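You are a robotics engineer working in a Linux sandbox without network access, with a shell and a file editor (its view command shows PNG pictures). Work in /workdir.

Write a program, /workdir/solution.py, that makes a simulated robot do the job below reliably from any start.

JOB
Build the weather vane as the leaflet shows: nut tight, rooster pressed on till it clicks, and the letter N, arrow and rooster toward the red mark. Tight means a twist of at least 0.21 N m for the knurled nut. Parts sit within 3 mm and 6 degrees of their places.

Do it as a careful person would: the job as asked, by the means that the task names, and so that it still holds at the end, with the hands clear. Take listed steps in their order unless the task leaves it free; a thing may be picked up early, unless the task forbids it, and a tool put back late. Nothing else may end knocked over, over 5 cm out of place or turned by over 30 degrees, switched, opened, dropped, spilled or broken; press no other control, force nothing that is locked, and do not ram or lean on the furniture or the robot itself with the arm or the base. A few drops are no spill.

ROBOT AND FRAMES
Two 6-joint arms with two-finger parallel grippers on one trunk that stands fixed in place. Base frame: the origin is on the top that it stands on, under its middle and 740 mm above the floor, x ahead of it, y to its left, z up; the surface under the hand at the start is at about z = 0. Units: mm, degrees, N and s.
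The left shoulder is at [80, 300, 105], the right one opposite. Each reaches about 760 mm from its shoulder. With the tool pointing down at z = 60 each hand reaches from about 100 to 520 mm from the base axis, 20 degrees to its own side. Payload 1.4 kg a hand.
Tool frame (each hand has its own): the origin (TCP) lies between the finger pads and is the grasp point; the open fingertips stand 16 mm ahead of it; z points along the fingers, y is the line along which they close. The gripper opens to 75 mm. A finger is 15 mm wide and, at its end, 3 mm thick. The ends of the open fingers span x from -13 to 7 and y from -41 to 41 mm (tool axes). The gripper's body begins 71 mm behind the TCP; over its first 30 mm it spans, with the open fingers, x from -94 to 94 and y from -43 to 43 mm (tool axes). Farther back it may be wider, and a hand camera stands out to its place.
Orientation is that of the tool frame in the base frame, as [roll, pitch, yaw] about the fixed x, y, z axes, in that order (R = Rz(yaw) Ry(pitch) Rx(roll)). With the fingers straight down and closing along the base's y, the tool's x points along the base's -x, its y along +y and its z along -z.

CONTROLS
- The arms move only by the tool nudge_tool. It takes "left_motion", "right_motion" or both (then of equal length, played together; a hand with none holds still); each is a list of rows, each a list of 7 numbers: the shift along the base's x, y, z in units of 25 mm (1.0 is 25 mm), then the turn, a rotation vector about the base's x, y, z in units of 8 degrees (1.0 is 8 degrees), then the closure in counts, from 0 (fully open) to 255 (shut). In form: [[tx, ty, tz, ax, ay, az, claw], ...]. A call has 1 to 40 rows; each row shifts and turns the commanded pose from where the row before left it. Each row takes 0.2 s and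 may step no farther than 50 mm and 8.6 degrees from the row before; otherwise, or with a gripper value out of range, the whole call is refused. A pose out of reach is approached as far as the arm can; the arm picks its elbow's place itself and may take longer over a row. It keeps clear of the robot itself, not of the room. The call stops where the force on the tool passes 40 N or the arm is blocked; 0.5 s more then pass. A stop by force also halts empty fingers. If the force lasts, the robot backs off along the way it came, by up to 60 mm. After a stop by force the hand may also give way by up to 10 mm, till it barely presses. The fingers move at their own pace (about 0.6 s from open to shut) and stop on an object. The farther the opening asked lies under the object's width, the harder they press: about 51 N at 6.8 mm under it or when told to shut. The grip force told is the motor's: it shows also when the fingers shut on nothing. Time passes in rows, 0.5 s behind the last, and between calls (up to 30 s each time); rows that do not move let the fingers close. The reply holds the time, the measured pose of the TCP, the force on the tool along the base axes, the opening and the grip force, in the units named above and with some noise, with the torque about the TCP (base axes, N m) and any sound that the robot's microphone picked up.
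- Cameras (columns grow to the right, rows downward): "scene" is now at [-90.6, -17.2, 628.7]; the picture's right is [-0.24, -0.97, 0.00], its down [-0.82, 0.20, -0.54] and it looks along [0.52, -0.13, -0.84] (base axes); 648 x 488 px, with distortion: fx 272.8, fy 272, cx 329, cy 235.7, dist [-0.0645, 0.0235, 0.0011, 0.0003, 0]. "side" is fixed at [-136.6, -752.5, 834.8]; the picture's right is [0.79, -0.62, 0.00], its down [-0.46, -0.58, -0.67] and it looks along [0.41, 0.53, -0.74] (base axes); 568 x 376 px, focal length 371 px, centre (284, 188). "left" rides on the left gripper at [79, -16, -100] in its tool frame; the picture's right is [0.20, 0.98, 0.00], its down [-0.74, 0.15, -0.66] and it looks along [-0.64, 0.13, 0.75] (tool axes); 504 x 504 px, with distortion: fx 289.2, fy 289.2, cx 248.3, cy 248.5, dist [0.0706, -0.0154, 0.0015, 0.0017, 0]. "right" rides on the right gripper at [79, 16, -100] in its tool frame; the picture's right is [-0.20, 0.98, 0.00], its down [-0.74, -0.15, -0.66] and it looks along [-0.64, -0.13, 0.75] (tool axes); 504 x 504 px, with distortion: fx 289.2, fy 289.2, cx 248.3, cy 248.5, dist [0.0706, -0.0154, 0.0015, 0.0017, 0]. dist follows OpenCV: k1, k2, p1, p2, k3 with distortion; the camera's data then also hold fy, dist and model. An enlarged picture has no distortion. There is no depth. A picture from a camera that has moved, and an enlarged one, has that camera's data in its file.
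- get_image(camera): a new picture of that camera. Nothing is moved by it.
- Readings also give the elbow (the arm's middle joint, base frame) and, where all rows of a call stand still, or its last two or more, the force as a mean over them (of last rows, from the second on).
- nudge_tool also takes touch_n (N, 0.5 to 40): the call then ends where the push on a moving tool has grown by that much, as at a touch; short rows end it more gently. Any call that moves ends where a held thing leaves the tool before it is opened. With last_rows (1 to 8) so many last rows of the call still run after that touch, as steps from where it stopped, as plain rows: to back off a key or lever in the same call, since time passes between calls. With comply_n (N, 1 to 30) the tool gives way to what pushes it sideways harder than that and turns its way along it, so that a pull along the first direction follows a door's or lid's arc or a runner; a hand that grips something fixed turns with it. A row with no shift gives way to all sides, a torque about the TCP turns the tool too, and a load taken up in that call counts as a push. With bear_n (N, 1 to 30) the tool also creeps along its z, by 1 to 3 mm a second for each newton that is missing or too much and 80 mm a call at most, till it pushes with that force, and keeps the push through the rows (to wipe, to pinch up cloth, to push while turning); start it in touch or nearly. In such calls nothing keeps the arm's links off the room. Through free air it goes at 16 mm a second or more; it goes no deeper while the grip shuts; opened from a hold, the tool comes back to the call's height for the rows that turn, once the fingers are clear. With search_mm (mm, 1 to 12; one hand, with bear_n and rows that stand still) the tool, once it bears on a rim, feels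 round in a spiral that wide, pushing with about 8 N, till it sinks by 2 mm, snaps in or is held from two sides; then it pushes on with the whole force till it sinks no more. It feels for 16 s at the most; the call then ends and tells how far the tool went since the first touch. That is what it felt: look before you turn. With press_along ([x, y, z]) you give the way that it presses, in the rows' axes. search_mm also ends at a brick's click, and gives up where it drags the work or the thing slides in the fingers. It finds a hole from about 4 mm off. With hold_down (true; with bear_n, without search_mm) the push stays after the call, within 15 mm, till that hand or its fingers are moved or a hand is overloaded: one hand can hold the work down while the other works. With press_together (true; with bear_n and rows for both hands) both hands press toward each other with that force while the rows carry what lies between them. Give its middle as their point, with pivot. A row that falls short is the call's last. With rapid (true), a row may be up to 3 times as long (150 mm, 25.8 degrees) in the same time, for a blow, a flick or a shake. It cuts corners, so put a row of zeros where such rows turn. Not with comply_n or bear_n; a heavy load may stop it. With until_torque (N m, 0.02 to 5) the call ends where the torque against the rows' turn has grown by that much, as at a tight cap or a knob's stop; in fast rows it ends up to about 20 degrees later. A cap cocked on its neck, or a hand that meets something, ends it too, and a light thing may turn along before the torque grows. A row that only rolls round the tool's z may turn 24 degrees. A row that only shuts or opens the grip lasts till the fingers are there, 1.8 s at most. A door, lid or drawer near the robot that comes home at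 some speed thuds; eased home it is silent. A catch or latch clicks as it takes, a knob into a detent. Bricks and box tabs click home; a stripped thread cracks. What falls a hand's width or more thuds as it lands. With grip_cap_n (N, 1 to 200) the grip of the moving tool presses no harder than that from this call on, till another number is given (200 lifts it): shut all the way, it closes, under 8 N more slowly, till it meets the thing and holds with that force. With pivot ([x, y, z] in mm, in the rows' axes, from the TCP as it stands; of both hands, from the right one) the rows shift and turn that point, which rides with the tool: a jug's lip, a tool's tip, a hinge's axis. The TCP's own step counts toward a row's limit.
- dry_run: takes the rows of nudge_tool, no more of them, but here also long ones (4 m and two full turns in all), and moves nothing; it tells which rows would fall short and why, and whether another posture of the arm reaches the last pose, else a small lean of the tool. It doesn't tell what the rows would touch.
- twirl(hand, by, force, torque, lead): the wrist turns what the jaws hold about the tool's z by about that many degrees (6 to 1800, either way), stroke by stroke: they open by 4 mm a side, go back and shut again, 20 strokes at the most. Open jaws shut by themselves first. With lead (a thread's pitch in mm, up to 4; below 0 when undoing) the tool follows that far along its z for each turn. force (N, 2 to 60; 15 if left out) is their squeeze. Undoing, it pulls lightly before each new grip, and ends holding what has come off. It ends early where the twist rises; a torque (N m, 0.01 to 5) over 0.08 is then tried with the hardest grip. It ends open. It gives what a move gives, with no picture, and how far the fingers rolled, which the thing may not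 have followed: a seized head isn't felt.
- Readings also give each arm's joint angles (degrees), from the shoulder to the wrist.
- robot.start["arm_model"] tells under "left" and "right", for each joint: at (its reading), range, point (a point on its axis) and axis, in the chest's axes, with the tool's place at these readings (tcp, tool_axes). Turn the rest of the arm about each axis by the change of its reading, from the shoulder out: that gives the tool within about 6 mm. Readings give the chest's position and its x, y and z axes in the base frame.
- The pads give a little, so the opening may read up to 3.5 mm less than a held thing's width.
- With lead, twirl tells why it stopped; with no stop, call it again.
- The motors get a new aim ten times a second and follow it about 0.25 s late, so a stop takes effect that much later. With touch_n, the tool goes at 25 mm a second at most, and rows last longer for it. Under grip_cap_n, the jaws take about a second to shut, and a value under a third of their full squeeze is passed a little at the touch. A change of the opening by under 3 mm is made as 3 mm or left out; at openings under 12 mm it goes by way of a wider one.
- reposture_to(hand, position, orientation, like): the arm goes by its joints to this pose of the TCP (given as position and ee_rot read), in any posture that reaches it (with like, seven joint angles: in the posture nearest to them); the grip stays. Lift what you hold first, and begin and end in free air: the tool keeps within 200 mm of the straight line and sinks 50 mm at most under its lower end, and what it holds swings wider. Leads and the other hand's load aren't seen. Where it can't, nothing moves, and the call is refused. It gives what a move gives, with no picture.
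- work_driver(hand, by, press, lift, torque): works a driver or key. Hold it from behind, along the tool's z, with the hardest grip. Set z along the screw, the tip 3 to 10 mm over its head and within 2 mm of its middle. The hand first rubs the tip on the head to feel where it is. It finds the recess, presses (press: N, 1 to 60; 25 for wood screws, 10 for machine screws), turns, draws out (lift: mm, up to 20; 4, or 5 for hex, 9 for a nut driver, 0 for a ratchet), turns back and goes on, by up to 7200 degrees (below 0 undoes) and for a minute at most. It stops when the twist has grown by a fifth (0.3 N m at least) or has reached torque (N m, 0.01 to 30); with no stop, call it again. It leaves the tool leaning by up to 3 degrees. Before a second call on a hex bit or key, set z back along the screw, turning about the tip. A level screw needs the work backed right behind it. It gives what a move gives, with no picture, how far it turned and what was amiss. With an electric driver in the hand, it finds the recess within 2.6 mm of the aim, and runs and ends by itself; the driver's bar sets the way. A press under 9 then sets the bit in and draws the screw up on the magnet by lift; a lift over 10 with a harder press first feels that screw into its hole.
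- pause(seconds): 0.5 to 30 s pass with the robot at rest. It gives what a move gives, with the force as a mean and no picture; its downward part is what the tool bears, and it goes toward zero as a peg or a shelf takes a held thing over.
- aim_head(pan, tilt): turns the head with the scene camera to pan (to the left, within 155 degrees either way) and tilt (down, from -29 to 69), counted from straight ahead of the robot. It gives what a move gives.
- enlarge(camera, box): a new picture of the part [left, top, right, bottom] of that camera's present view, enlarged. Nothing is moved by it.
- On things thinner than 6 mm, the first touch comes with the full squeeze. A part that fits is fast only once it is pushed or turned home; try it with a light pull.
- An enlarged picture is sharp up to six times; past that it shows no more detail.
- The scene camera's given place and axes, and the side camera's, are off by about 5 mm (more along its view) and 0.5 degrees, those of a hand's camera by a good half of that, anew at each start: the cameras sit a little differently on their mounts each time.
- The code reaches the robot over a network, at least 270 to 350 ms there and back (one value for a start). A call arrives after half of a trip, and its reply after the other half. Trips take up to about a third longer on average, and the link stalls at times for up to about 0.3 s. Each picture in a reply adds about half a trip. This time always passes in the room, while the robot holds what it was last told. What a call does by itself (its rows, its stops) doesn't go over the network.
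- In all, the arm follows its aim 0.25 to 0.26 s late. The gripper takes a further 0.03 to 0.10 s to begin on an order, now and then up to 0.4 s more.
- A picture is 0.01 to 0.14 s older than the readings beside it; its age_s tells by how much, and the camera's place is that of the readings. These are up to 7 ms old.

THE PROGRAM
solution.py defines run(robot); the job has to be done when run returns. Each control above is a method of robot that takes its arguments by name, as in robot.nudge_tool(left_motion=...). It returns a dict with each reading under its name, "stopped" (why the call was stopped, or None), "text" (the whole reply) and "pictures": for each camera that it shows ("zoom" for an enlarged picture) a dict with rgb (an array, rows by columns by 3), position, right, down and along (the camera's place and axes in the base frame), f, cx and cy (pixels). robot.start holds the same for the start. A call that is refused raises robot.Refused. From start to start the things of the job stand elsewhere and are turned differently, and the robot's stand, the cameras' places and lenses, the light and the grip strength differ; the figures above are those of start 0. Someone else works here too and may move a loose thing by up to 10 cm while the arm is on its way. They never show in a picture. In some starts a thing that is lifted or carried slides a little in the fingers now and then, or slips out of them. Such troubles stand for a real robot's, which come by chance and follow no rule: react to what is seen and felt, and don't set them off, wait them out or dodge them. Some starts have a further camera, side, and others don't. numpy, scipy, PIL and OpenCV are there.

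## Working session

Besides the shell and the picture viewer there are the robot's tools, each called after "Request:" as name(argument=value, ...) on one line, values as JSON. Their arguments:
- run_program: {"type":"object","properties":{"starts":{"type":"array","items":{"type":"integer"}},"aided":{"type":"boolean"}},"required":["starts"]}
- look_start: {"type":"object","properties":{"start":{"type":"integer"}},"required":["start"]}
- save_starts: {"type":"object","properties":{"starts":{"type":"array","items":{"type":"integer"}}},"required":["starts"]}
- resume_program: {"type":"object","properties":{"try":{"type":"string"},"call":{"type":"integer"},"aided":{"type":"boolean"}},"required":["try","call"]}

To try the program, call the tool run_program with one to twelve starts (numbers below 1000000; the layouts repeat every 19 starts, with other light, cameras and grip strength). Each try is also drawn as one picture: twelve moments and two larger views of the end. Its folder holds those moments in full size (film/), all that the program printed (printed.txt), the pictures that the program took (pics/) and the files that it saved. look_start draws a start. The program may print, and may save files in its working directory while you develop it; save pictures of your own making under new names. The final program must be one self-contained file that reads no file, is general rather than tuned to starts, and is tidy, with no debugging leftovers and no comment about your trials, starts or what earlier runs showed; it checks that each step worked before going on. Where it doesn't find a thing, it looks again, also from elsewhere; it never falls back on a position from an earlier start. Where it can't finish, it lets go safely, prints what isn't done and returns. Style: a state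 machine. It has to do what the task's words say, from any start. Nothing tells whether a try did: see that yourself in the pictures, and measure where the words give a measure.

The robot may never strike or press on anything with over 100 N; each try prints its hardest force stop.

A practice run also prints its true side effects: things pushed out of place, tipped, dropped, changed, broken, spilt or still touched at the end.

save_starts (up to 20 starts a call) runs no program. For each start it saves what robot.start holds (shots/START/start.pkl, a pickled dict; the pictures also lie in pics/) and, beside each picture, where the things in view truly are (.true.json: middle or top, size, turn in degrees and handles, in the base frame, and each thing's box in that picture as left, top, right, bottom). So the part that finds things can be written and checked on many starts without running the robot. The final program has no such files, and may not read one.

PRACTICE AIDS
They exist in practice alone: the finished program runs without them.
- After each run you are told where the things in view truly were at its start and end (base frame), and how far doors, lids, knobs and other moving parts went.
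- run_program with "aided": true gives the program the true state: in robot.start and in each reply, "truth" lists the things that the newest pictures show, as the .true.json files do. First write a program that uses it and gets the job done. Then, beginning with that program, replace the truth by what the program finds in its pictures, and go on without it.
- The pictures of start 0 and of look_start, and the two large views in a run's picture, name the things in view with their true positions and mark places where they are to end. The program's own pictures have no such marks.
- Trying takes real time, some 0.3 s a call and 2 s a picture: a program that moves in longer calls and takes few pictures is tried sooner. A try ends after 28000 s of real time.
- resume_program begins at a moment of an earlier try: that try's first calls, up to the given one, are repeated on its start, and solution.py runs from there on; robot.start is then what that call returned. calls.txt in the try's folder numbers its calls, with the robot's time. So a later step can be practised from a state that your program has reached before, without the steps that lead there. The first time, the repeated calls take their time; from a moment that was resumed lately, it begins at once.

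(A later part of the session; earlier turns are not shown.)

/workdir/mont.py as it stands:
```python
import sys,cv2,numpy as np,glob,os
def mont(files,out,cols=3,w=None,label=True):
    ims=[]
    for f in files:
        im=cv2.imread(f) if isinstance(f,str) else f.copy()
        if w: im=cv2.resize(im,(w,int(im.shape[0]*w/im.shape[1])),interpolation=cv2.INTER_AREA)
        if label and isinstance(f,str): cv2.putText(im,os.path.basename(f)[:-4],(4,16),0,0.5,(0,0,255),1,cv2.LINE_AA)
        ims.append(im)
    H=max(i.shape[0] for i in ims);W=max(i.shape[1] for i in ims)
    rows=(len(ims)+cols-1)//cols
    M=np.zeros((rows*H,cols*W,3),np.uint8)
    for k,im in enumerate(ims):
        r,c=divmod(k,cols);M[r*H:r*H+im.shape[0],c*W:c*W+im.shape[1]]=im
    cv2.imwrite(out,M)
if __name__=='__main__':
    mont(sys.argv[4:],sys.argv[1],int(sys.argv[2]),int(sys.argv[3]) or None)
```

View /workdir/v/a.png

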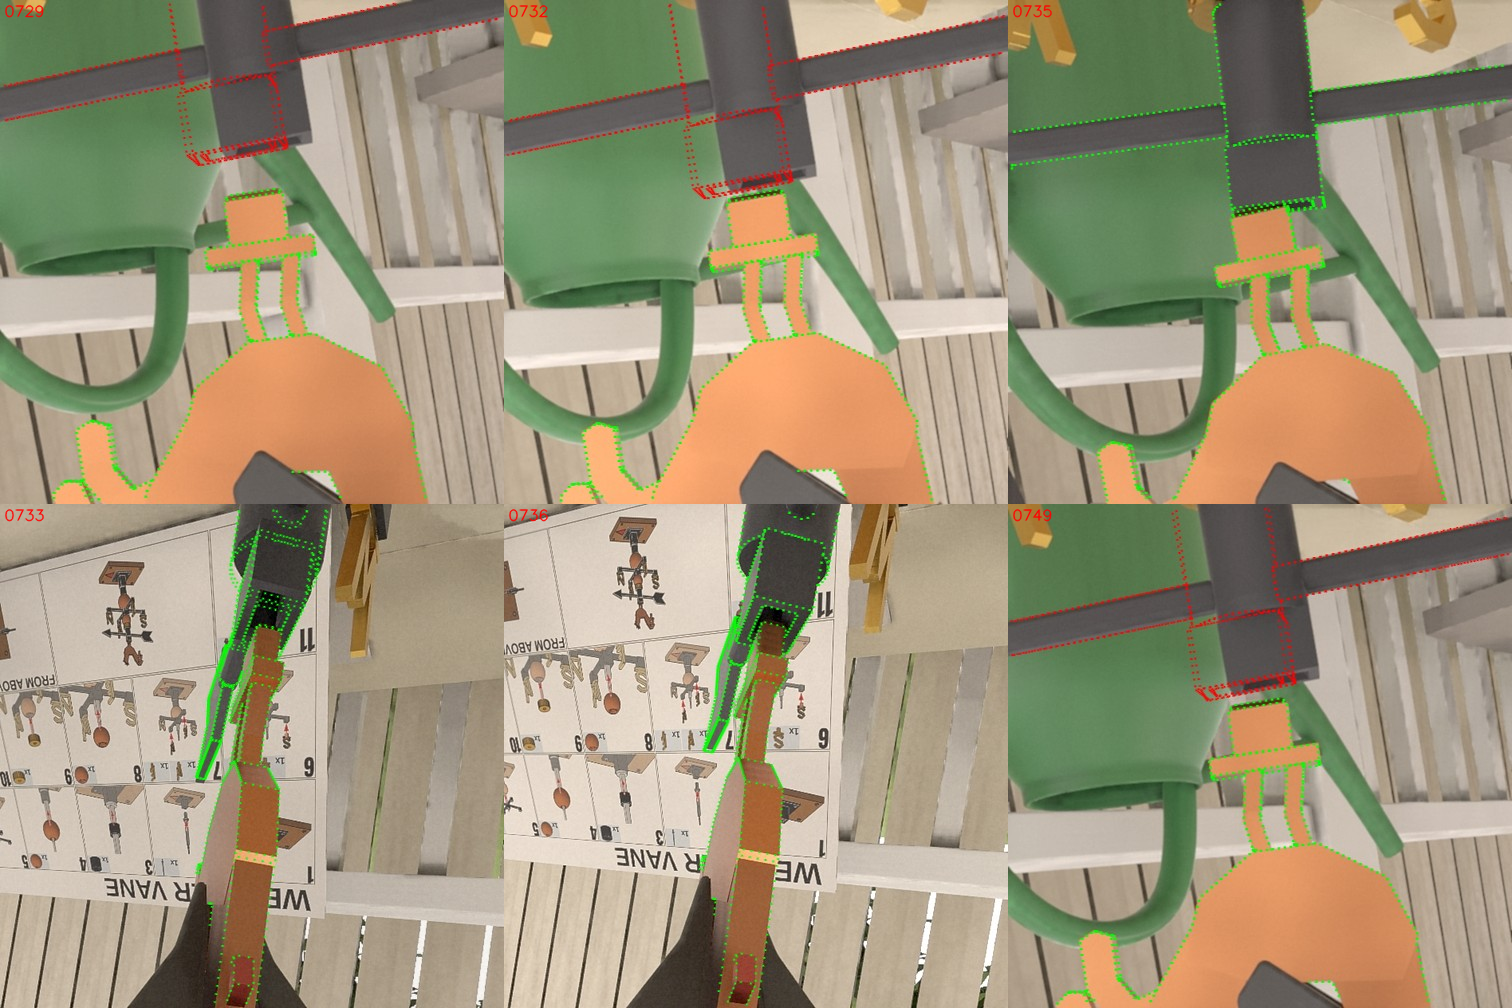

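```bash
cd /workdir && awk '/^#832 /,/HUNT/' runs/052_start164/log.txt | cut -c1-200 | head -70; sed -n 20,50p runs/052_start164/log.txt | cut -c1-140
```

```text
#832 t1672.9 l n6 d[ -1.6 -1.6 -18. -0.1 -0.1 -0.1] c255 {'touch_n': 15} -> p[407.0, 41.7, 328.9] F[-1.6, 0.2, 7.7] M[0.21, 0.27, -0.03] gap7.0/59 
 @833 arrow found 0.70 n299 off[ 0.2 0.1 -2. 1. 0.6 0.4] sd[1.7 0.7 2. 1.1 2.2 1. ] cpu0.2
 @833 arrow found 0.69 n299 off[ 0.2 0.1 -2.1 1. 0.7 0.4] sd[ 1.7 0.7 2. 2.1 12. 1.5] cpu0.3
 @833 rooster found 0.75 n347 off[ 2.8 1.1 2.3 -0.1 -0.2 2.1] sd[0.6 0.6 1.3 0.3 0.3 0.2] cpu0.0
 @833 rooster found 0.81 n337 off[ 3. 1.3 1.8 -0.3 0.3 2.6] sd[2.6 2.6 1.4 1.5 1.6 4. ] cpu0.1
 @834 arrow found 0.77 n344 off[-0.6 -0.9 -0.5 0.5 -1.7 0.5] sd[1. 0.8 0.8 0.3 0.6 0.5] cpu0.1
 @834 arrow found 0.78 n345 off[-0.5 -0.9 -0.6 0.6 -1.7 0.6] sd[ 1. 0.8 0.8 2.1 11.8 1. ] cpu0.1
 @834 rooster found 0.85 n327 off[ 0. -0.6 -0.1 0.1 -0.4 -0.3] sd[0.5 0.5 0.7 0.3 0.8 0.8] cpu0.0
OFF rooster [-6.3 -2.44 12.31 -0.41 1.15 0.91] grip [-1.56 -0.07 -0.36 -0.14 6.84 0.04]
#835 t1677.0 l n4 d[ 5.5 -3.7 12. -1.7 -2.7 0. ] c255 -> p[407.8, 41.1, 330.0] F[-0.6, 0.3, -1.5] M[-0.02, -0.07, 0.0] gap7.0/59 
#836 t1678.5 l n3 d[ 0.1 0.1 6.4 0. 0. -0. ] c255 -> p[407.3, 41.3, 334.9] F[-0.7, 1.7, -2.3] M[-0.02, -0.04, -0.01] gap7.0/59 
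!! TROUBLE insert rooster call 836 Trouble('the rooster does not go in')
== recover rooster call 836 t1678 real3653
#837 t1679.5 r n1 d[-1.5 -0.5 -0.2 0. -0.1 -0.3] c0 -> p[330.0, -81.0, 298.3] F[1.1, 0.2, 1.8] M[0.03, -0.05, 0.02] gap74.9/0 
#838 t1680.6 l n1 d[-0.6 0.1 -1.5 0.2 0.1 -0. ] c255 -> p[406.3, 41.2, 332.7] F[1.5, 0.4, 2.1] M[0.03, 0.0, -0.01] gap7.0/59 
#839 t1682.0 l n3 d[ 0.2 0.1 8.7 0. 0. -0. ] c255 -> p[406.2, 41.7, 342.4] F[-3.0, 1.6, -5.0] M[0.0, 0.0, 0.0] gap7.0/59 
== carry rooster call 839 t1682 real3658
 @840 rooster found 0.84 n288 off[-0.1 -0.1 -0.2 0.1 0. -0.1] sd[0.2 0.4 0.6 0.3 0.3 0.2] cpu0.1
LOAD True [ 12.1 -1.14 -17.24 -0.07 -11.29 -0.15]
== put_down rooster call 840 t1682 real3667
#841 t1693.0 l n40 d[ -1.4 -0.9 -116.6 0.1 0.2 -0.1] c255 {'touch_n': 8} -> p[407.9, 40.3, 328.9] F[-2.5, 1.3, -3.6] M[-0.02, -0.03, 0.01] gap7.0/60 stopped in row 10 (left hand): the force on the too
#842 t1694.1 l n1 d[0. 0. 0. 0. 0. 0.] c255 -> p[407.9, 41.1, 329.8] F[-1.73, 1.28, -3.83] M[0.0, 0.01, 0.0] gap7.0/59 
#843 t1695.3 l n1 d[0. 0. 0. 0. 0. 0.] c187 -> p[407.9, 41.0, 329.8] F[-0.26, -0.05, -0.54] M[0.03, -0.02, 0.02] gap20.0/0 
#844 t1697.4 l n6 d[-23. 15.8 21.1 -0. -0. 0. ] c187 -> p[385.9, 55.8, 350.3] F[0.7, -0.4, -1.1] M[0.01, -0.03, -0.02] gap20.0/0 
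== choose rooster call 844 t1697 real3705
== find rooster call 844 t1697 real3705
 @846 arrow found 0.66 n448 off[-2.8 -0.3 5.6 0.2 -0.8 -0.8] sd[0.6 0.4 2.7 0.3 0.3 0.3] cpu0.1
 @846 arrow found 0.70 n475 off[-4.3 1.1 0. 0.8 -0.2 -0.6] sd[0.6 0.4 2.7 0.5 8.6 8.4] cpu0.2
 @846 rooster found 0.13 n405 off[-0.8 0.5 -8.5 -2. 1.5 2.3] sd[0.8 0.7 2.7 1.2 2.1 1.9] cpu0.3
 @846 rooster found 0.13 n408 off[-0.3 4.7 -7.9 -5.7 1.1 0.7] sd[1.3 3.1 3.8 3.2 4.7 4.4] cpu0.3
#847 t1702.4 l n5 d[-36.6 25.4 33.9 -0. 0. -0. ] c187 -> p[349.8, 81.6, 384.1] F[-1.7, 1.5, -3.6] M[-0.04, -0.06, -0.03] gap20.0/0 
#848 t1706.1 l n14 d[-101.4 373.5 -91.3 0.8 10.2 73.2] c0 -> p[247.3, 456.3, 294.0] F[0.2, 0.1, 0.9] M[-0.03, 0.01, 0.02] gap74.9/0 
#849 t1708.7 r n8 d[-12.8 60.7 32.6 -2.1 -10.5 -34.1] c0 -> p[317.4, -19.4, 331.2] F[-0.8, -1.9, -1.6] M[0.0, -0.02, -0.01] gap74.9/0 
 @850 arrow found 0.78 n326 off[ 4. -0.9 -0.3 -0.7 0.5 -0.9] sd[1.6 1.5 1.8 0.4 0.4 0.4] cpu0.1
 @850 arrow found 0.78 n339 off[ 4. -1. -0.1 -0.8 0.4 -0.9] sd[ 1.6 1.5 1.8 2. 11.6 2.3] cpu0.1
 @850 rooster found 0.07 n456 off[ 0.7 -0.8 -0.1 -0.5 0.7 2.1] sd[0.5 1.1 1.4 1.3 2.5 1.3] cpu0.3
 @850 rooster found 0.09 n484 off[ 1.3 -0.2 -1.1 -0.6 3.2 2.4] sd[1.3 4. 1.9 3.3 5.5 3.4] cpu0.2
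#851 t1713.2 r n9 d[71.5 -8.1 -7.8 6.3 6.7 38.8] c0 -> p[387.3, -29.4, 321.9] F[-2.0, -0.4, -1.2] M[-0.01, 0.04, -0.03] gap74.9/0 
 @852 arrow found 0.81 n269 off[ 3.2 -0.4 0.2 0.1 1.2 -0.4] sd[1.5 1.4 1.7 0.4 0.4 0.3] cpu0.2
 @852 arrow found 0.81 n267 off[ 3.5 0.1 -0.6 0.2 2.1 0.2] sd[ 1.5 1.4 1.7 1.9 11.7 2. ] cpu0.3
 @852 rooster found 0.21 n714 off[ 0.9 1.1 -2.6 -3.5 4.9 2.1] sd[0.5 1. 1.1 1.3 2.5 1.3] cpu0.2
 @852 rooster found 0.21 n678 off[ 1.2 1.7 -3.5 -4.7 7.6 2.9] sd[1.2 4. 1.7 3.3 5.5 3.3] cpu0.3
#853 t1719.4 r n17 d[-142.5 -418.3 -48.2 -8.7 17.1 -102.8] c0 -> p[246.5, -446.4, 274.8] F[-0.4, 0.3, 0.7] M[-0.03, 0.01, 0.0] gap74.9/0 
#854 t1723.6 l n16 d[ 98.1 -318.8 56.1 -5.1 -17.3 -96.1] c0 -> p[343.4, 136.6, 349.4] F[0.9, 0.2, 0.6] M[-0.01, 0.04, 0.01] gap74.9/0 
 @855 arrow found 0.69 n368 off[-1.7 -0.6 -2. -0.4 -2. 0.3] sd[1.6 1.5 1.7 0.3 0.6 0.4] cpu0.2
 @855 arrow found 0.69 n368 off[-1.6 -0.5 -2.2 -0.3 -2.1 0.3] sd[ 1.6 1.5 1.7 2.2 11.6 2.4] cpu0.1
 @855 rooster found 0.22 n647 off[ 0.8 -1.3 -1.3 -2.6 -2.7 -4.1] sd[0.5 1. 1.4 1.3 2.4 1.3] cpu0.2
 @855 rooster found 0.34 n477 off[ 2.8 5.1 -0.1 -0.6 -8.3 -14.8] sd[1.3 4. 1.9 3.3 5.4 3.4] cpu0.2
#856 t1728.1 l n9 d[-46.8 -60.1 2.9 1.5 -1.6 39.5] c0 -> p[297.5, 77.0, 352.2] F[1.7, -2.8, 3.1] M[0.07, 0.04, -0.04] gap74.9/0 
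 @857 arrow found 0.74 n380 off[ 3.2 0.1 -1.4 -0.7 0.1 -0.2] sd[1.6 1.5 1.7 0.3 0.4 0.4] cpu0.2
 @857 arrow found 0.74 n380 off[ 3.2 0.2 -1.5 -0.7 0.1 -0.2] sd[ 1.6 1.5 1.7 2.3 11.6 2.4] cpu0.2
 @857 rooster found 0.19 n485 off[ 0. 1.5 -1.5 -1. 6.3 1.6] sd[0.6 1.1 1.6 1.3 2.4 1.3] cpu0.2
 @857 rooster found 0.21 n456 off[ 1.4 -5.1 -0.5 5. 10.7 1.5] sd[1.4 4. 2. 3.3 5.4 3.4] cpu0.3
#859 t1733.9 l n11 d[ -24.2 51. -143. 17.5 35.1 -16.7] c0 -> p[273.3, 128.8, 211.0] F[-0.2, -0.8, 0.7] M[0.04, 0.04, 0.02] gap74.9/0 
#867 t1748.5 l n17 d[-25. 325.5 82. -6.7 -16.6 76.6] c0 -> p[248.1, 453.2, 291.4] F[0.1, -0.2, -1.7] M[-0.02, 0.02, 0.05] gap74.9/0 
#874 t1760.0 r n10 d[244.7 31.7 19.4 -0.2 -1.7 24.6] c0 -> p[488.4, -414.6, 291.3] F[4.8, -1.0, 3.8] M[0.04, 0.07, 0.01] gap74.9/0 
#875 t1762.9 l n10 d[246. -42.3 20.3 0.6 -1.9 -25. ] c0 -> p[495.8, 410.6, 312.4] F[-1.4, -0.3, -2.7] M[0.01, 0.0, 0.0] gap74.9/0 
#882 t1775.3 r n14 d[-397.4 -105.9 -18.1 0.5 1.7 -69.8] c0 -> p[92.8, -519.8, 273.6] F[0.0, 0.4, -1.2] M[0.05, 0.02, 0.02] gap74.9/0 
#883 t1778.4 l n11 d[-294.4 86.7 -19.1 -0.6 2.1 40.2] c0 -> p[200.9, 497.2, 292.6] F[1.7, 0.2, -0.4] M[0.03, -0.04, 0.01] gap74.9/0 
#890 t1789.1 l n5 d[ 47.5 -42.9 0.2 -0.4 -0.4 -15.1] c0 -> p[247.4, 454.3, 293.1] F[0.4, 0.3, 2.1] M[0.02, 0.0, 0.02] gap74.9/0 
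#891 t1791.2 r n6 d[ 33.6 -12.8 -67.2 21.4 2.7 5. ] c0 -> p[126.6, -533.0, 209.2] F[0.0, 0.8, -1.0] M[0.0, -0.04, -0.01] gap74.9/0 
#893 t1796.1 r n16 d[-50. 60. -56.9 11.2 19.4 98. ] c0 -> p[76.4, -473.7, 151.8] F[0.3, 1.5, -1.5] M[-0.05, -0.02, 0.02] gap74.9/0 
#895 t1800.0 r n11 d[214.4 1.1 21.8 -2.5 -21.1 -58.3] c0 -> p[289.3, -472.0, 173.7] F[0.4, -0.2, 0.8] M[-0.01, 0.02, 0.02] gap74.9/0 
#897 t1805.0 r n16 d[-99. 39.1 -21.8 -3.9 21.5 98.3] c0 -> p[192.0, -434.2, 152.3] F[-0.1, -0.8, 0.9] M[-0.06, -0.01, 0.02] gap74.9/0 
#899 t1809.0 r n11 d[161.1 138.3 22.7 11.7 -17.3 -58.4] c0 -> p[352.0, -295.5, 174.8] F[-1.5, -0.1, -0.6] M[0.02, 0.01, 0.04] gap74.9/0 
#901 t1814.0 r n16 d[-101. -33.2 -22.6 -16.8 13. 98.1] c0 -> p[252.0, -328.2, 152.3] F[1.2, -0.6, 2.0] M[-0.02, -0.01, 0.01] gap74.9/0 
#903 t1817.9 r n11 d[ 34.8 208.8 24. 19.9 -4.8 -57.9] c0 -> p[285.7, -120.5, 175.1] F[-1.7, -2.3, -2.2] M[0.0, 0.04, 0.04] gap74.9/0 
#905 t1822.3 r n14 d[ -40. -326.1 98.9 -1. -19.3 -80.5] c0 -> p[245.2, -446.0, 274.8] F[0.3, -0.3, -0.1] M[0.01, 0.02, -0.04] gap74.9/0 
#906 t1829.2 l n22 d[ -67.1 -505.2 -104.1 12.2 8.4 -110.7] c0 -> p[180.0, -49.5, 189.2] F[-0.6, 1.5, -0.8] M[-0.01, 0.0, -0.01] gap74.9/0 
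#908 t1836.5 l n22 d[ 68. 504. 103.6 -14.7 -9.7 110.4] c0 -> p[249.8, 453.9, 291.8] F[0.5, 0.3, 1.1] M[0.01, -0.01, -0.01] gap74.9/0 
#24 t35.5 r n9 d[-132.4 -158.5 20. -2.7 -7.5 -40.3] c0 -> p[245.0, -456.5, 290.3] F[0.9, 0.5, 0.6] M[0.01, 0.01, -0.03] gap74.9/0 
#25 t38.2 l n9 d[-131.8 156.9 20.2 2.8 -7.6 40.1] c0 -> p[247.4, 455.7, 289.9] F[-0.4, -0.5, -2.1] M[0.0, 0.0, -0.05] gap74.9/0 
 @28 arrow found 0.37 n689 off[-12.9 -20.2 8.7 2.8 -3.4 1.8] sd[8.5 7.3 5.6 3.2 3.4 3.8] cpu0.2
 @29 arrow found 0.59 n736 off[ -4.3 -15.8 7.7 5.4 -0.6 3.8] sd[8.5 7.3 5.6 3.2 3.4 3.8] cpu0.2
 @30 arrow found 0.36 n674 off[ 1.5 -4.3 3.5 2.8 1.5 5. ] sd[8.7 7.3 5.4 3.2 3.4 3.8] cpu0.2
 @31 small ball found 0.87 n168 off[ 1.3 4.5 -2.8 -0.1 -0. -0. ] sd[8.6 7.5 5.9 0.2 2.1 3.4] cpu0.1
 @34 arrow found 0.25 n665 off[-4.9 -0.3 -3.7 -5.2 -6.8 4.6] sd[8.7 7.5 5.5 3.2 3.4 3.8] cpu0.3
 @35 arrow found 0.47 n733 off[-10.5 -7.3 -0.7 2.2 -3.4 5.6] sd[8.7 7.6 5.5 3.2 3.4 3.8] cpu0.2
 @36 arrow found 0.24 n528 off[-1. 1.2 0.1 -3. 0.2 -0.6] sd[8.5 7.2 5.7 3.2 3.4 3.8] cpu0.2
 @39 arrow found 0.40 n652 off[-1.9 -1.8 -0.1 1.2 -3.4 1.8] sd[8.4 7.2 5.6 3.2 3.4 3.8] cpu0.2
 @40 arrow found 0.32 n536 off[ 5.1 -1.1 0.5 -1.9 0.8 -0.6] sd[8.6 7.3 5.4 3.2 3.4 3.8] cpu0.2
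 @41 arrow found 0.53 n608 off[ 8.2 -15.1 12.4 4.8 1.1 -1.9] sd[8.4 7.2 5.7 3.2 3.4 3.8] cpu0.2
#42 t62.3 r n18 d[-103.4 437.7 -101.2 -5. 17.1 112. ] c0 -> p[141.3, -18.5, 188.8] F[-0.1, -2.1, -1.7] M[0.01, 0.02, 0.02] gap74.9/0 
 @44 arrow found 0.16 n539 off[11.4 8.2 43.1 0.1 -3. 19.7] sd[23.9 25.3 16.7 4.4 4.8 4.3] cpu0.5
 @45 arrow found 0.18 n652 off[-27.2 -18. 15.3 -1.1 -7.5 -5.3] sd[23. 23.6 16.9 4.4 4.8 4.3] cpu0.4
 @46 arrow found 0.84 n525 off[-16.5 -9. 23.5 0.6 -10.2 -3. ] sd[23.3 23.6 15.4 4.4 4.8 4.3] cpu0.5
#47 t69.8 r n9 d[211.5 26.6 -66.7 -8.2 2.6 -25.7] c0 -> p[352.5, 7.3, 123.0] F[0.0, 0.0, 0.9] M[0.04, 0.04, -0.03] gap74.9/0 
 @48 other found 0.92 n240 off[ 0.8 -0.5 0.1 -0.2 -0.8 -0.7] sd[2.9 2.9 4.6 0.5 0.5 0.5] cpu0.2
 @49 base found 0.64 n487 off[-13.7 5.1 -23.4 4.9 1.7 -0.6] sd[8.8 5.7 7.9 1.1 1.7 2.1] cpu0.3
#50 t74.0 r n8 d[-14.6 30.3 -35.2 5.8 -12.1 -34.2] c0 -> p[338.5, 37.9, 86.6] F[0.4, 0.8, -0.2] M[0.01, -0.02, -0.01] gap74.9/0 
 @51 base found 0.61 n897 off[-18.8 15. -5.2 3.2 0.6 -3.2] sd[8.8 5.2 8.2 1.3 1.6 2.2] cpu0.2
#52 t77.6 r n9 d[-20.9 -80.2 -10.7 13.1 -16.4 38.2] c0 -> p[318.1, -41.4, 76.0] F[0.7, 1.7, 0.4] M[-0.01, 0.03, 0.0] gap74.9/0 
 @53 base found 0.55 n473 off[-10.7 -3.2 -12.6 4.9 1. 0.3] sd[9. 5.4 7.8 1.1 1.8 1.8] cpu0.2
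#54 t81.3 r n10 d[ 80.3 33.1 8.8 -21.7 9.7 44.4] c0 -> p[397.3, -9.5, 85.1] F[-1.7, -1.3, -0.1] M[-0.02, -0.02, 0.0] gap74.9/0 
 @55 base found 0.65 n850 off[ 4.1 10.5 -19.3 1.5 3.3 3.5] sd[9.3 6.7 7.7 1.5 1.8 1.7] cpu0.3
#56 t84.9 r n9 d[-40.2 6.7 43.5 -11.6 0.5 -38.8] c0 -> p[358.4, -1.9, 127.9] F[2.4, 0.5, 0.8] M[0.04, 0.01, -0.03] gap74.9/0 
 @57 base found 0.63 n487 off[ -7.8 3.7 -24.7 4.8 2.2 0.4] sd[9. 5.9 7.8 1.1 1.8 2.1] cpu0.3
!! TROUBLE survey mast call 57 Trouble("the right hand's camera did not find the base")
== recover mast call 57 t85 real155
#58 t86.9 r n1 d[ 1.3 0.2 -0.6 0.5 0.1 0.7] c0 -> p[358.5, -2.0, 127.7] F[0.4, 0.3, 0.0] M[0.01, -0.03, 0.03] gap74.9/0 
#59 t87.9 l n1 d[ 1.9 -0. 0.5 0.4 -0.2 -0.1] c0 -> p[248.1, 455.1, 289.5] F[0.2, 0.9, 2.0] M[-0.02, 0.04, -0.04] gap74.9/0 
```

```bash
cd /workdir && sed -n '/TEST pushed/,$p' runs/052_start179/log.txt | cut -c1-190 | head -60
```

```text
TEST pushed
== point rooster call 712 t1677 real3499
HEADING arrow -23.8 call 712
#713 t1681.4 l n4 d[-4.5 19.6 19.6 0. 0. -0. ] c255 -> p[309.5, -54.8, 176.4] F[-0.9, -0.4, -1.1] M[-0.02, -0.04, 0.08] gap0.0/44 
#714 t1686.5 l n21 d[-61. 516.8 111.9 20.1 -10.3 115.1] c0 -> p[247.6, 463.7, 286.6] F[0.1, 0.1, -2.6] M[0.05, -0.02, 0.01] gap74.5/0 
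#715 t1690.8 r n16 d[ 66.3 288.8 -51.7 5.8 -4.3 29.3] c255 -> p[299.1, -193.0, 234.1] F[-4.8, -3.7, 3.1] M[0.12, 0.01, -0.04] gap0.0/42 
 @716 cross found 0.79 n314 off[ 5.6 1.5 -0.9 0.2 -0.5 -0.2] sd[1.5 1.5 1.8 0.4 0.4 0.4] cpu0.1
 @716 large ball found 0.90 n25 off[-0.5 -0.1 1.4 -0. -0.1 -0.2] sd[1. 0.8 1.5 0.9 2. 1. ] cpu0.0
 @716 small ball found 0.83 n94 off[ 0.3 0.2 0.1 0.4 -0. -0.4] sd[0.9 0.5 1.3 0.7 3. 0.7] cpu0.0
 @716 nut found 0.72 n144 off[-0.6 0.3 0.2 0.2 -0.6 -0. ] sd[0.8 0.4 1.2 0.5 2.2 0.5] cpu0.0
 @716 arrow found 0.56 n318 off[ 0.3 1.8 -3.7 -0.2 0.2 -1.4] sd[0.8 0.3 1.1 0.5 1.7 0.4] cpu0.1
 @716 arrow found 0.58 n322 off[ 0.3 1.7 -3.6 -0.1 -4.8 -1.2] sd[ 0.8 0.3 1.1 0.5 12. 1.4] cpu0.1
#717 t1694.1 r n5 d[29. 22.2 13.4 5.1 -3.6 4.8] c255 -> p[310.3, -197.2, 236.9] F[-9.7, -12.6, -0.8] M[0.09, -0.02, -0.08] gap0.0/41 
!! TROUBLE point rooster call 717 Trouble('something is in the way of the right hand')
== recover rooster call 717 t1694 real3528
#718 t1696.3 r n7 d[-18.8 -25.9 -11.3 -7.1 4.4 -1.8] c255 -> p[307.4, -199.0, 236.5] F[-6.4, -8.0, -5.1] M[0.13, -0.08, -0.06] gap0.0/41 
#719 t1697.5 l n1 d[-0.9 1.3 -0.7 0.2 0.1 0.2] c0 -> p[246.3, 464.0, 286.1] F[0.3, 1.1, 3.0] M[-0.07, 0.01, -0.03] gap74.5/0 
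== choose rooster call 719 t1698 real3540
== point rooster call 719 t1698 real3540
HEADING arrow -24.9 call 719
#720 t1699.2 r n3 d[-8.5 3.3 10.6 0.1 0. 0. ] c255 -> p[303.6, -189.9, 249.0] F[-3.6, -5.8, -4.0] M[-0.03, -0.02, 0.0] gap0.0/42 
#721 t1701.9 r n9 d[15.7 19.1 -0.4 7.4 -2.6 25.5] c255 -> p[334.9, -152.5, 256.3] F[-1.4, 0.6, -2.2] M[0.03, -0.02, -0.03] gap0.0/42 
 @722 cross found 0.69 n367 off[-4.3 -0.7 -0.8 -1.2 -0.3 1.1] sd[1.4 1.4 1.7 0.6 0.7 0.5] cpu0.2
 @722 large ball found 0.97 n30 off[ 0.4 -0.1 0.9 -0.3 0.1 0.2] sd[0.9 1. 1.4 1.1 2.2 1. ] cpu0.0
 @722 small ball found 0.85 n92 off[-0. -0.4 -0.1 -0.4 0. 0. ] sd[0.6 0.7 1.3 1.1 3.1 0.7] cpu0.0
 @722 nut found 0.68 n143 off[ 0.6 -0.1 0.1 0.2 0.3 -0. ] sd[0.3 0.5 1.3 0.8 2.4 0.4] cpu0.0
 @722 arrow found 0.17 n643 off[ 0.6 0.9 -5.1 1. 3.2 -1.9] sd[0.5 0.5 1.2 0.7 2. 0.4] cpu0.2
 @722 arrow found 0.19 n604 off[ 1.5 1.1 -2.2 2.3 8.4 -2.1] sd[ 0.5 0.5 1.2 2.8 11.8 0.9] cpu0.3
#723 t1705.4 r n5 d[ -9. -32. -12.5 -5.9 -0.1 6.3] c255 -> p[327.9, -185.0, 244.6] F[-0.6, -0.9, -1.6] M[0.03, -0.06, -0.01] gap0.0/41 
#724 t1706.5 r n1 d[-1.7 0.5 0. -0.1 0.1 0.1] c255 -> p[326.5, -183.6, 244.8] F[-0.7, 0.2, -1.0] M[0.0, 0.02, 0.0] gap0.0/42 
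#725 t1709.7 r n12 d[ 52.7 -25. -1.9 -1. 0.5 31. ] c255 -> p[377.3, -208.7, 242.2] F[-2.1, 0.7, -1.2] M[-0.05, -0.01, -0.03] gap0.0/42 
#726 t1711.6 r n5 d[-18.2 5.1 1. 0.3 -0.2 -10. ] c255 -> p[357.6, -203.5, 242.0] F[2.8, -0.8, 1.5] M[-0.06, 0.01, 0.02] gap0.0/42 
 @727 cross found 0.80 n357 off[ 1.1 -0.8 -0.3 0.1 0.2 -0. ] sd[1.7 1.4 2. 0.8 1.1 0.8] cpu0.2
 @727 large ball found 0.89 n19 off[ 0.3 -0.5 0.7 0. 0. 0. ] sd[0.5 0.8 1.3 0.7 2.3 0.7] cpu0.0
 @727 small ball found 0.86 n73 off[ 0.1 -0.6 0.6 -0.1 0.1 -0. ] sd[0.4 0.6 1.3 0.6 3.2 0.5] cpu0.0
 @727 nut found 0.74 n144 off[-0.3 0.3 -0.4 -0.1 -0.2 -0.1] sd[0.4 0.4 1.3 0.5 2.4 0.4] cpu0.0
 @727 arrow found 0.27 n556 off[ 2.6 0.7 -2.4 3. -2.7 0.1] sd[0.6 0.4 1.3 1.2 4.5 1.1] cpu0.1
 @727 arrow found 0.26 n558 off[ 3. 0.6 -1.6 3.5 -2.8 0.5] sd[ 1.3 4. 1.7 4. 17.4 3.6] cpu0.3
 @729 base found 0.86 n123 off[-0. 0.9 4.4 -0.2 -0. 0.1] sd[0.2 0.5 3.2 0.2 0.2 0.2] cpu0.1
 @729 cross found 0.73 n290 off[1.1 0.1 3.4 0.1 0.1 0.2] sd[0.7 0.6 2.9 0.3 0.4 0.3] cpu0.1
 @729 sleeve found 1.00 n12 off[ 0.3 0. 0.4 -0. 0. 0. ] sd[0.5 0.5 3.1 0.4 2.6 2.6] cpu0.0
 @729 large ball found 0.86 n99 off[ 0.5 0.1 1.9 -0. 0.2 0.2] sd[0.4 0.4 3. 0.6 1.7 1.7] cpu0.0
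 @729 small ball found 0.91 n90 off[ 0.1 0.4 2.1 0.3 -0.1 0.1] sd[0.3 0.2 2.8 0.3 2.3 2.3] cpu0.0
 @729 nut found 0.66 n146 off[ 0.2 -0.2 -0.8 -0.1 -0. 0.1] sd[0.2 0.2 2.7 0.3 1.7 1.7] cpu0.0
 @729 arrow found 0.16 n669 off[-0.7 0.6 -5.2 -1.4 -4.7 -4.3] sd[0.5 0.5 2.7 1. 3.3 3.3] cpu0.2
 @729 arrow found 0.10 n586 off[-0.4 7.6 8.2 -4.6 2.4 -0.2] sd[ 1.1 3. 4. 3.2 12.7 12.6] cpu0.3
#730 t1718.1 r n5 d[-23.4 -24.7 35.4 -0.2 -0. -0. ] c255 -> p[335.6, -228.5, 277.4] F[-1.7, 1.0, -3.1] M[-0.02, -0.01, -0.04] gap0.0/41 
#731 t1721.1 r n11 d[ -2.7 124.2 10.3 -4.2 -4.8 -55.4] c0 -> p[334.4, -103.0, 287.7] F[-0.4, -2.8, -2.7] M[0.04, 0.04, 0.05] gap74.9/0 
 @732 cross found 0.81 n310 off[ 0.4 -0.4 -0.8 0.2 0.2 0.2] sd[1.5 1.5 1.7 0.4 0.3 0.3] cpu0.1
 @732 small ball found 0.81 n86 off[ 0.1 -0.9 0.8 -0.1 -0.4 -0.1] sd[0.3 0.8 1. 0.6 3.2 0.3] cpu0.0
 @732 nut found 0.74 n144 off[ 0.1 0.1 0.1 0.2 -0. -0.1] sd[0.2 0.6 1. 0.5 2.4 0.3] cpu0.0
 @732 arrow found 0.19 n669 off[ 0.6 1.4 -2.1 -0.5 -5.1 -1. ] sd[0.5 0.6 1.1 1.2 4.5 1. ] cpu0.1
 @732 arrow found 0.19 n669 off[ 0.8 1.8 -2.2 -1.5 -4.1 0. ] sd[ 1.3 4. 1.5 4.1 17.4 3.2] cpu0.2
#733 t1725.8 r n12 d[-13.4 -95.7 14.5 5.9 0.8 59.3] c0 -> p[319.3, -199.8, 302.4] F[1.1, 0.6, 0.7] M[-0.03, 0.04, -0.06] gap74.9/0 
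 @734 cross found 0.66 n392 off[-0.6 -0.9 0.3 0.2 -0.1 -0.1] sd[1.6 1.6 1.8 0.3 0.3 0.3] cpu0.1
 @734 large ball found 0.96 n28 off[ 0.2 -0.6 1. -0. 0. -0. ] sd[0.4 1. 1.4 0.7 2.3 0.6] cpu0.0
 @734 small ball found 0.87 n75 off[-0. -0.7 0.8 -0. -0. -0. ] sd[0.2 0.8 1.3 0.6 3.2 0.3] cpu0.0
 @734 nut found 0.70 n144 off[ 0.1 0.4 -0.5 0.1 0. -0. ] sd[0.2 0.6 1.2 0.4 2.4 0.3] cpu0.0
 @734 arrow found 0.13 n591 off[ 2.6 -1.2 0.8 0.7 -3.1 -0. ] sd[0.5 0.6 1.3 1.2 4.5 1. ] cpu0.1
 @734 arrow found 0.15 n637 off[ -0.5 2. -5.4 -5.2 -24.1 -4.5] sd[ 1.3 4. 1.7 4.1 17.4 3.2] cpu0.2
```

```bash
cd /workdir && sed -n '/TEST push off/,/TEST pushed/p' runs/052_start179/log.txt | cut -c1-170; d=runs/052_start179/ov; ls $d | awk -F. '$1>=700 && $1<=730' | tr '\n' ' '; python3 mont.py v/a.png 3 504 $d/0712.jpg $d/0716.jpg $d/0722.jpg $d/0727.jpg $d/0729.jpg $d/0732.jpg
```

```text
TEST push off
HEADING cross -0.1 call 703
#704 t1662.4 r n6 d[-33.4 -35.1 40.4 -0.2 -0. 0. ] c186 -> p[334.3, -153.0, 372.4] F[-0.9, 0.1, -0.7] M[-0.03, -0.04, 0.0] gap20.3/0 
#705 t1666.0 r n14 d[ -81.8 -305.1 -75.4 -0.6 7.6 -85.4] c0 -> p[251.3, -460.1, 295.7] F[-0.2, -0.3, -0.8] M[0.0, -0.01, 0.03] gap74.9/0 
#706 t1669.0 l n10 d[ 25.3 -58.8 -166.7 9.1 5.8 -35.9] c255 -> p[314.9, -62.2, 156.6] F[0.5, 0.1, 1.3] M[0.01, 0.05, 0.01] gap0.0/45 
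 @707 base found 0.83 n247 off[-0.8 -0.6 1.1 -0.1 -0. -0.2] sd[1.5 1.4 1.7 0.3 0.3 0.3] cpu0.1
 @707 mast found 0.96 n28 off[ 0.8 -1.6 2.2 -0.2 -0.1 -0.1] sd[0.7 0.7 1.2 0.3 1.1 0.3] cpu0.0
 @707 sleeve found 0.96 n123 off[0. 1. 0.5 0.2 0.1 0.9] sd[0.6 0.7 1.2 0.7 3. 0.6] cpu0.0
 @707 large ball found 0.78 n133 off[ -0.8 1.2 -1.7 1.1 -10.1 0.8] sd[0.5 0.5 1.1 0.7 3.2 0.5] cpu0.0
 @707 small ball found 0.93 n100 off[-0.2 0.2 0.7 0.6 -1.4 0.3] sd[1. 0.4 1.7 0.8 2.7 0.7] cpu0.1
 @707 nut found 0.55 n62 off[ 0.9 -0. -0.1 -0.4 -0.1 -0.6] sd[0.5 0.3 1.3 0.6 1.7 0.4] cpu0.0
 @707 arrow found 0.13 n36 off[ 1.8 0.6 2.8 0.8 -1.2 -0.4] sd[0.6 0.4 1.4 0.6 1.1 0.4] cpu0.1
 @707 arrow found 0.93 n32 off[ 4.4 -0.3 7.7 -4.2 21.6 -4. ] sd[ 0.6 0.4 1.4 1.9 11.9 1.1] cpu0.1
 @707 cross found 0.81 n385 off[ 0. 0. -2.9 -0.3 1.4 1.2] sd[0.4 0.2 1. 0.4 1.3 0.3] cpu0.1
 @707 cross found 0.79 n384 off[ 0. 0. -2.8 -0.3 1.5 1.2] sd[ 0.4 0.2 1. 1.6 11.9 1. ] cpu0.2
#708 t1672.2 l n3 d[ -3.6 -10.3 -0.1 -0.1 0.1 5.4] c255 -> p[310.6, -71.7, 155.0] F[1.1, 0.2, 0.8] M[-0.02, 0.0, -0.03] gap0.0/44 
#709 t1673.3 l n1 d[ 0.5 -1.7 1.9 -0.2 -0.1 0.3] c255 -> p[311.4, -73.3, 156.6] F[-2.1, 2.5, -1.4] M[-0.05, 0.02, -0.04] gap0.0/44 
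#710 t1675.1 l n5 d[ -3.6 -12.7 0.5 0.1 -0. 9.2] c255 -> p[307.3, -83.6, 155.5] F[0.9, 0.6, 0.6] M[0.03, 0.02, -0.02] gap0.0/44 
#711 t1677.1 l n5 d[ 4.5 13.9 -0.6 -0.1 0. -10. ] c255 -> p[311.8, -73.7, 157.0] F[2.3, -1.3, 1.6] M[0.03, 0.03, -0.06] gap0.0/45 
 @712 base found 0.81 n325 off[ 1.6 0.5 -2.4 -0. 0.3 0.1] sd[0.8 0.8 1.2 0.3 0.3 0.3] cpu0.0
 @712 mast found 0.95 n58 off[ 0.4 -0.9 1.1 -0.1 -0. 0.1] sd[0.7 0.7 1.2 0.7 1.7 0.7] cpu0.0
 @712 sleeve found 0.99 n110 off[0.2 0.1 0.4 0.1 0.1 0.6] sd[0.5 0.6 1.2 0.8 3.3 0.6] cpu0.0
 @712 large ball found 0.54 n140 off[-0.9 1.3 -1.6 0.6 3. -0.4] sd[0.6 0.5 1.2 0.8 1.6 0.8] cpu0.0
 @712 small ball found 0.82 n89 off[-0.2 0.9 -1.7 -0.3 0.2 -0.2] sd[0.7 0.4 1.4 0.7 2.8 0.4] cpu0.0
 @712 nut found 0.78 n69 off[ 0.5 0.2 0.2 0.2 0.1 -0.3] sd[0.4 0.3 1.1 0.5 2. 0.3] cpu0.0
 @712 arrow found 0.57 n37 off[ 0.8 0.5 3.8 0.4 -1.5 -0.1] sd[0.4 0.4 1. 0.4 1.3 0.3] cpu0.0
 @712 arrow found 0.76 n44 off[ 1.7 0.5 6.4 -0.8 3.4 -0.8] sd[ 0.4 0.4 1. 1.8 11.9 0.9] cpu0.1
 @712 cross found 0.84 n368 off[ 0.2 0.5 0.5 0. -0.8 0.2] sd[0.6 0.4 1. 1.2 4.3 1.1] cpu0.1
HEADING cross 2.3 call 712
TEST pushed
0703.jpg 0707.jpg 0712.jpg 0716.jpg 0722.jpg 0727.jpg 0729.jpg 
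```

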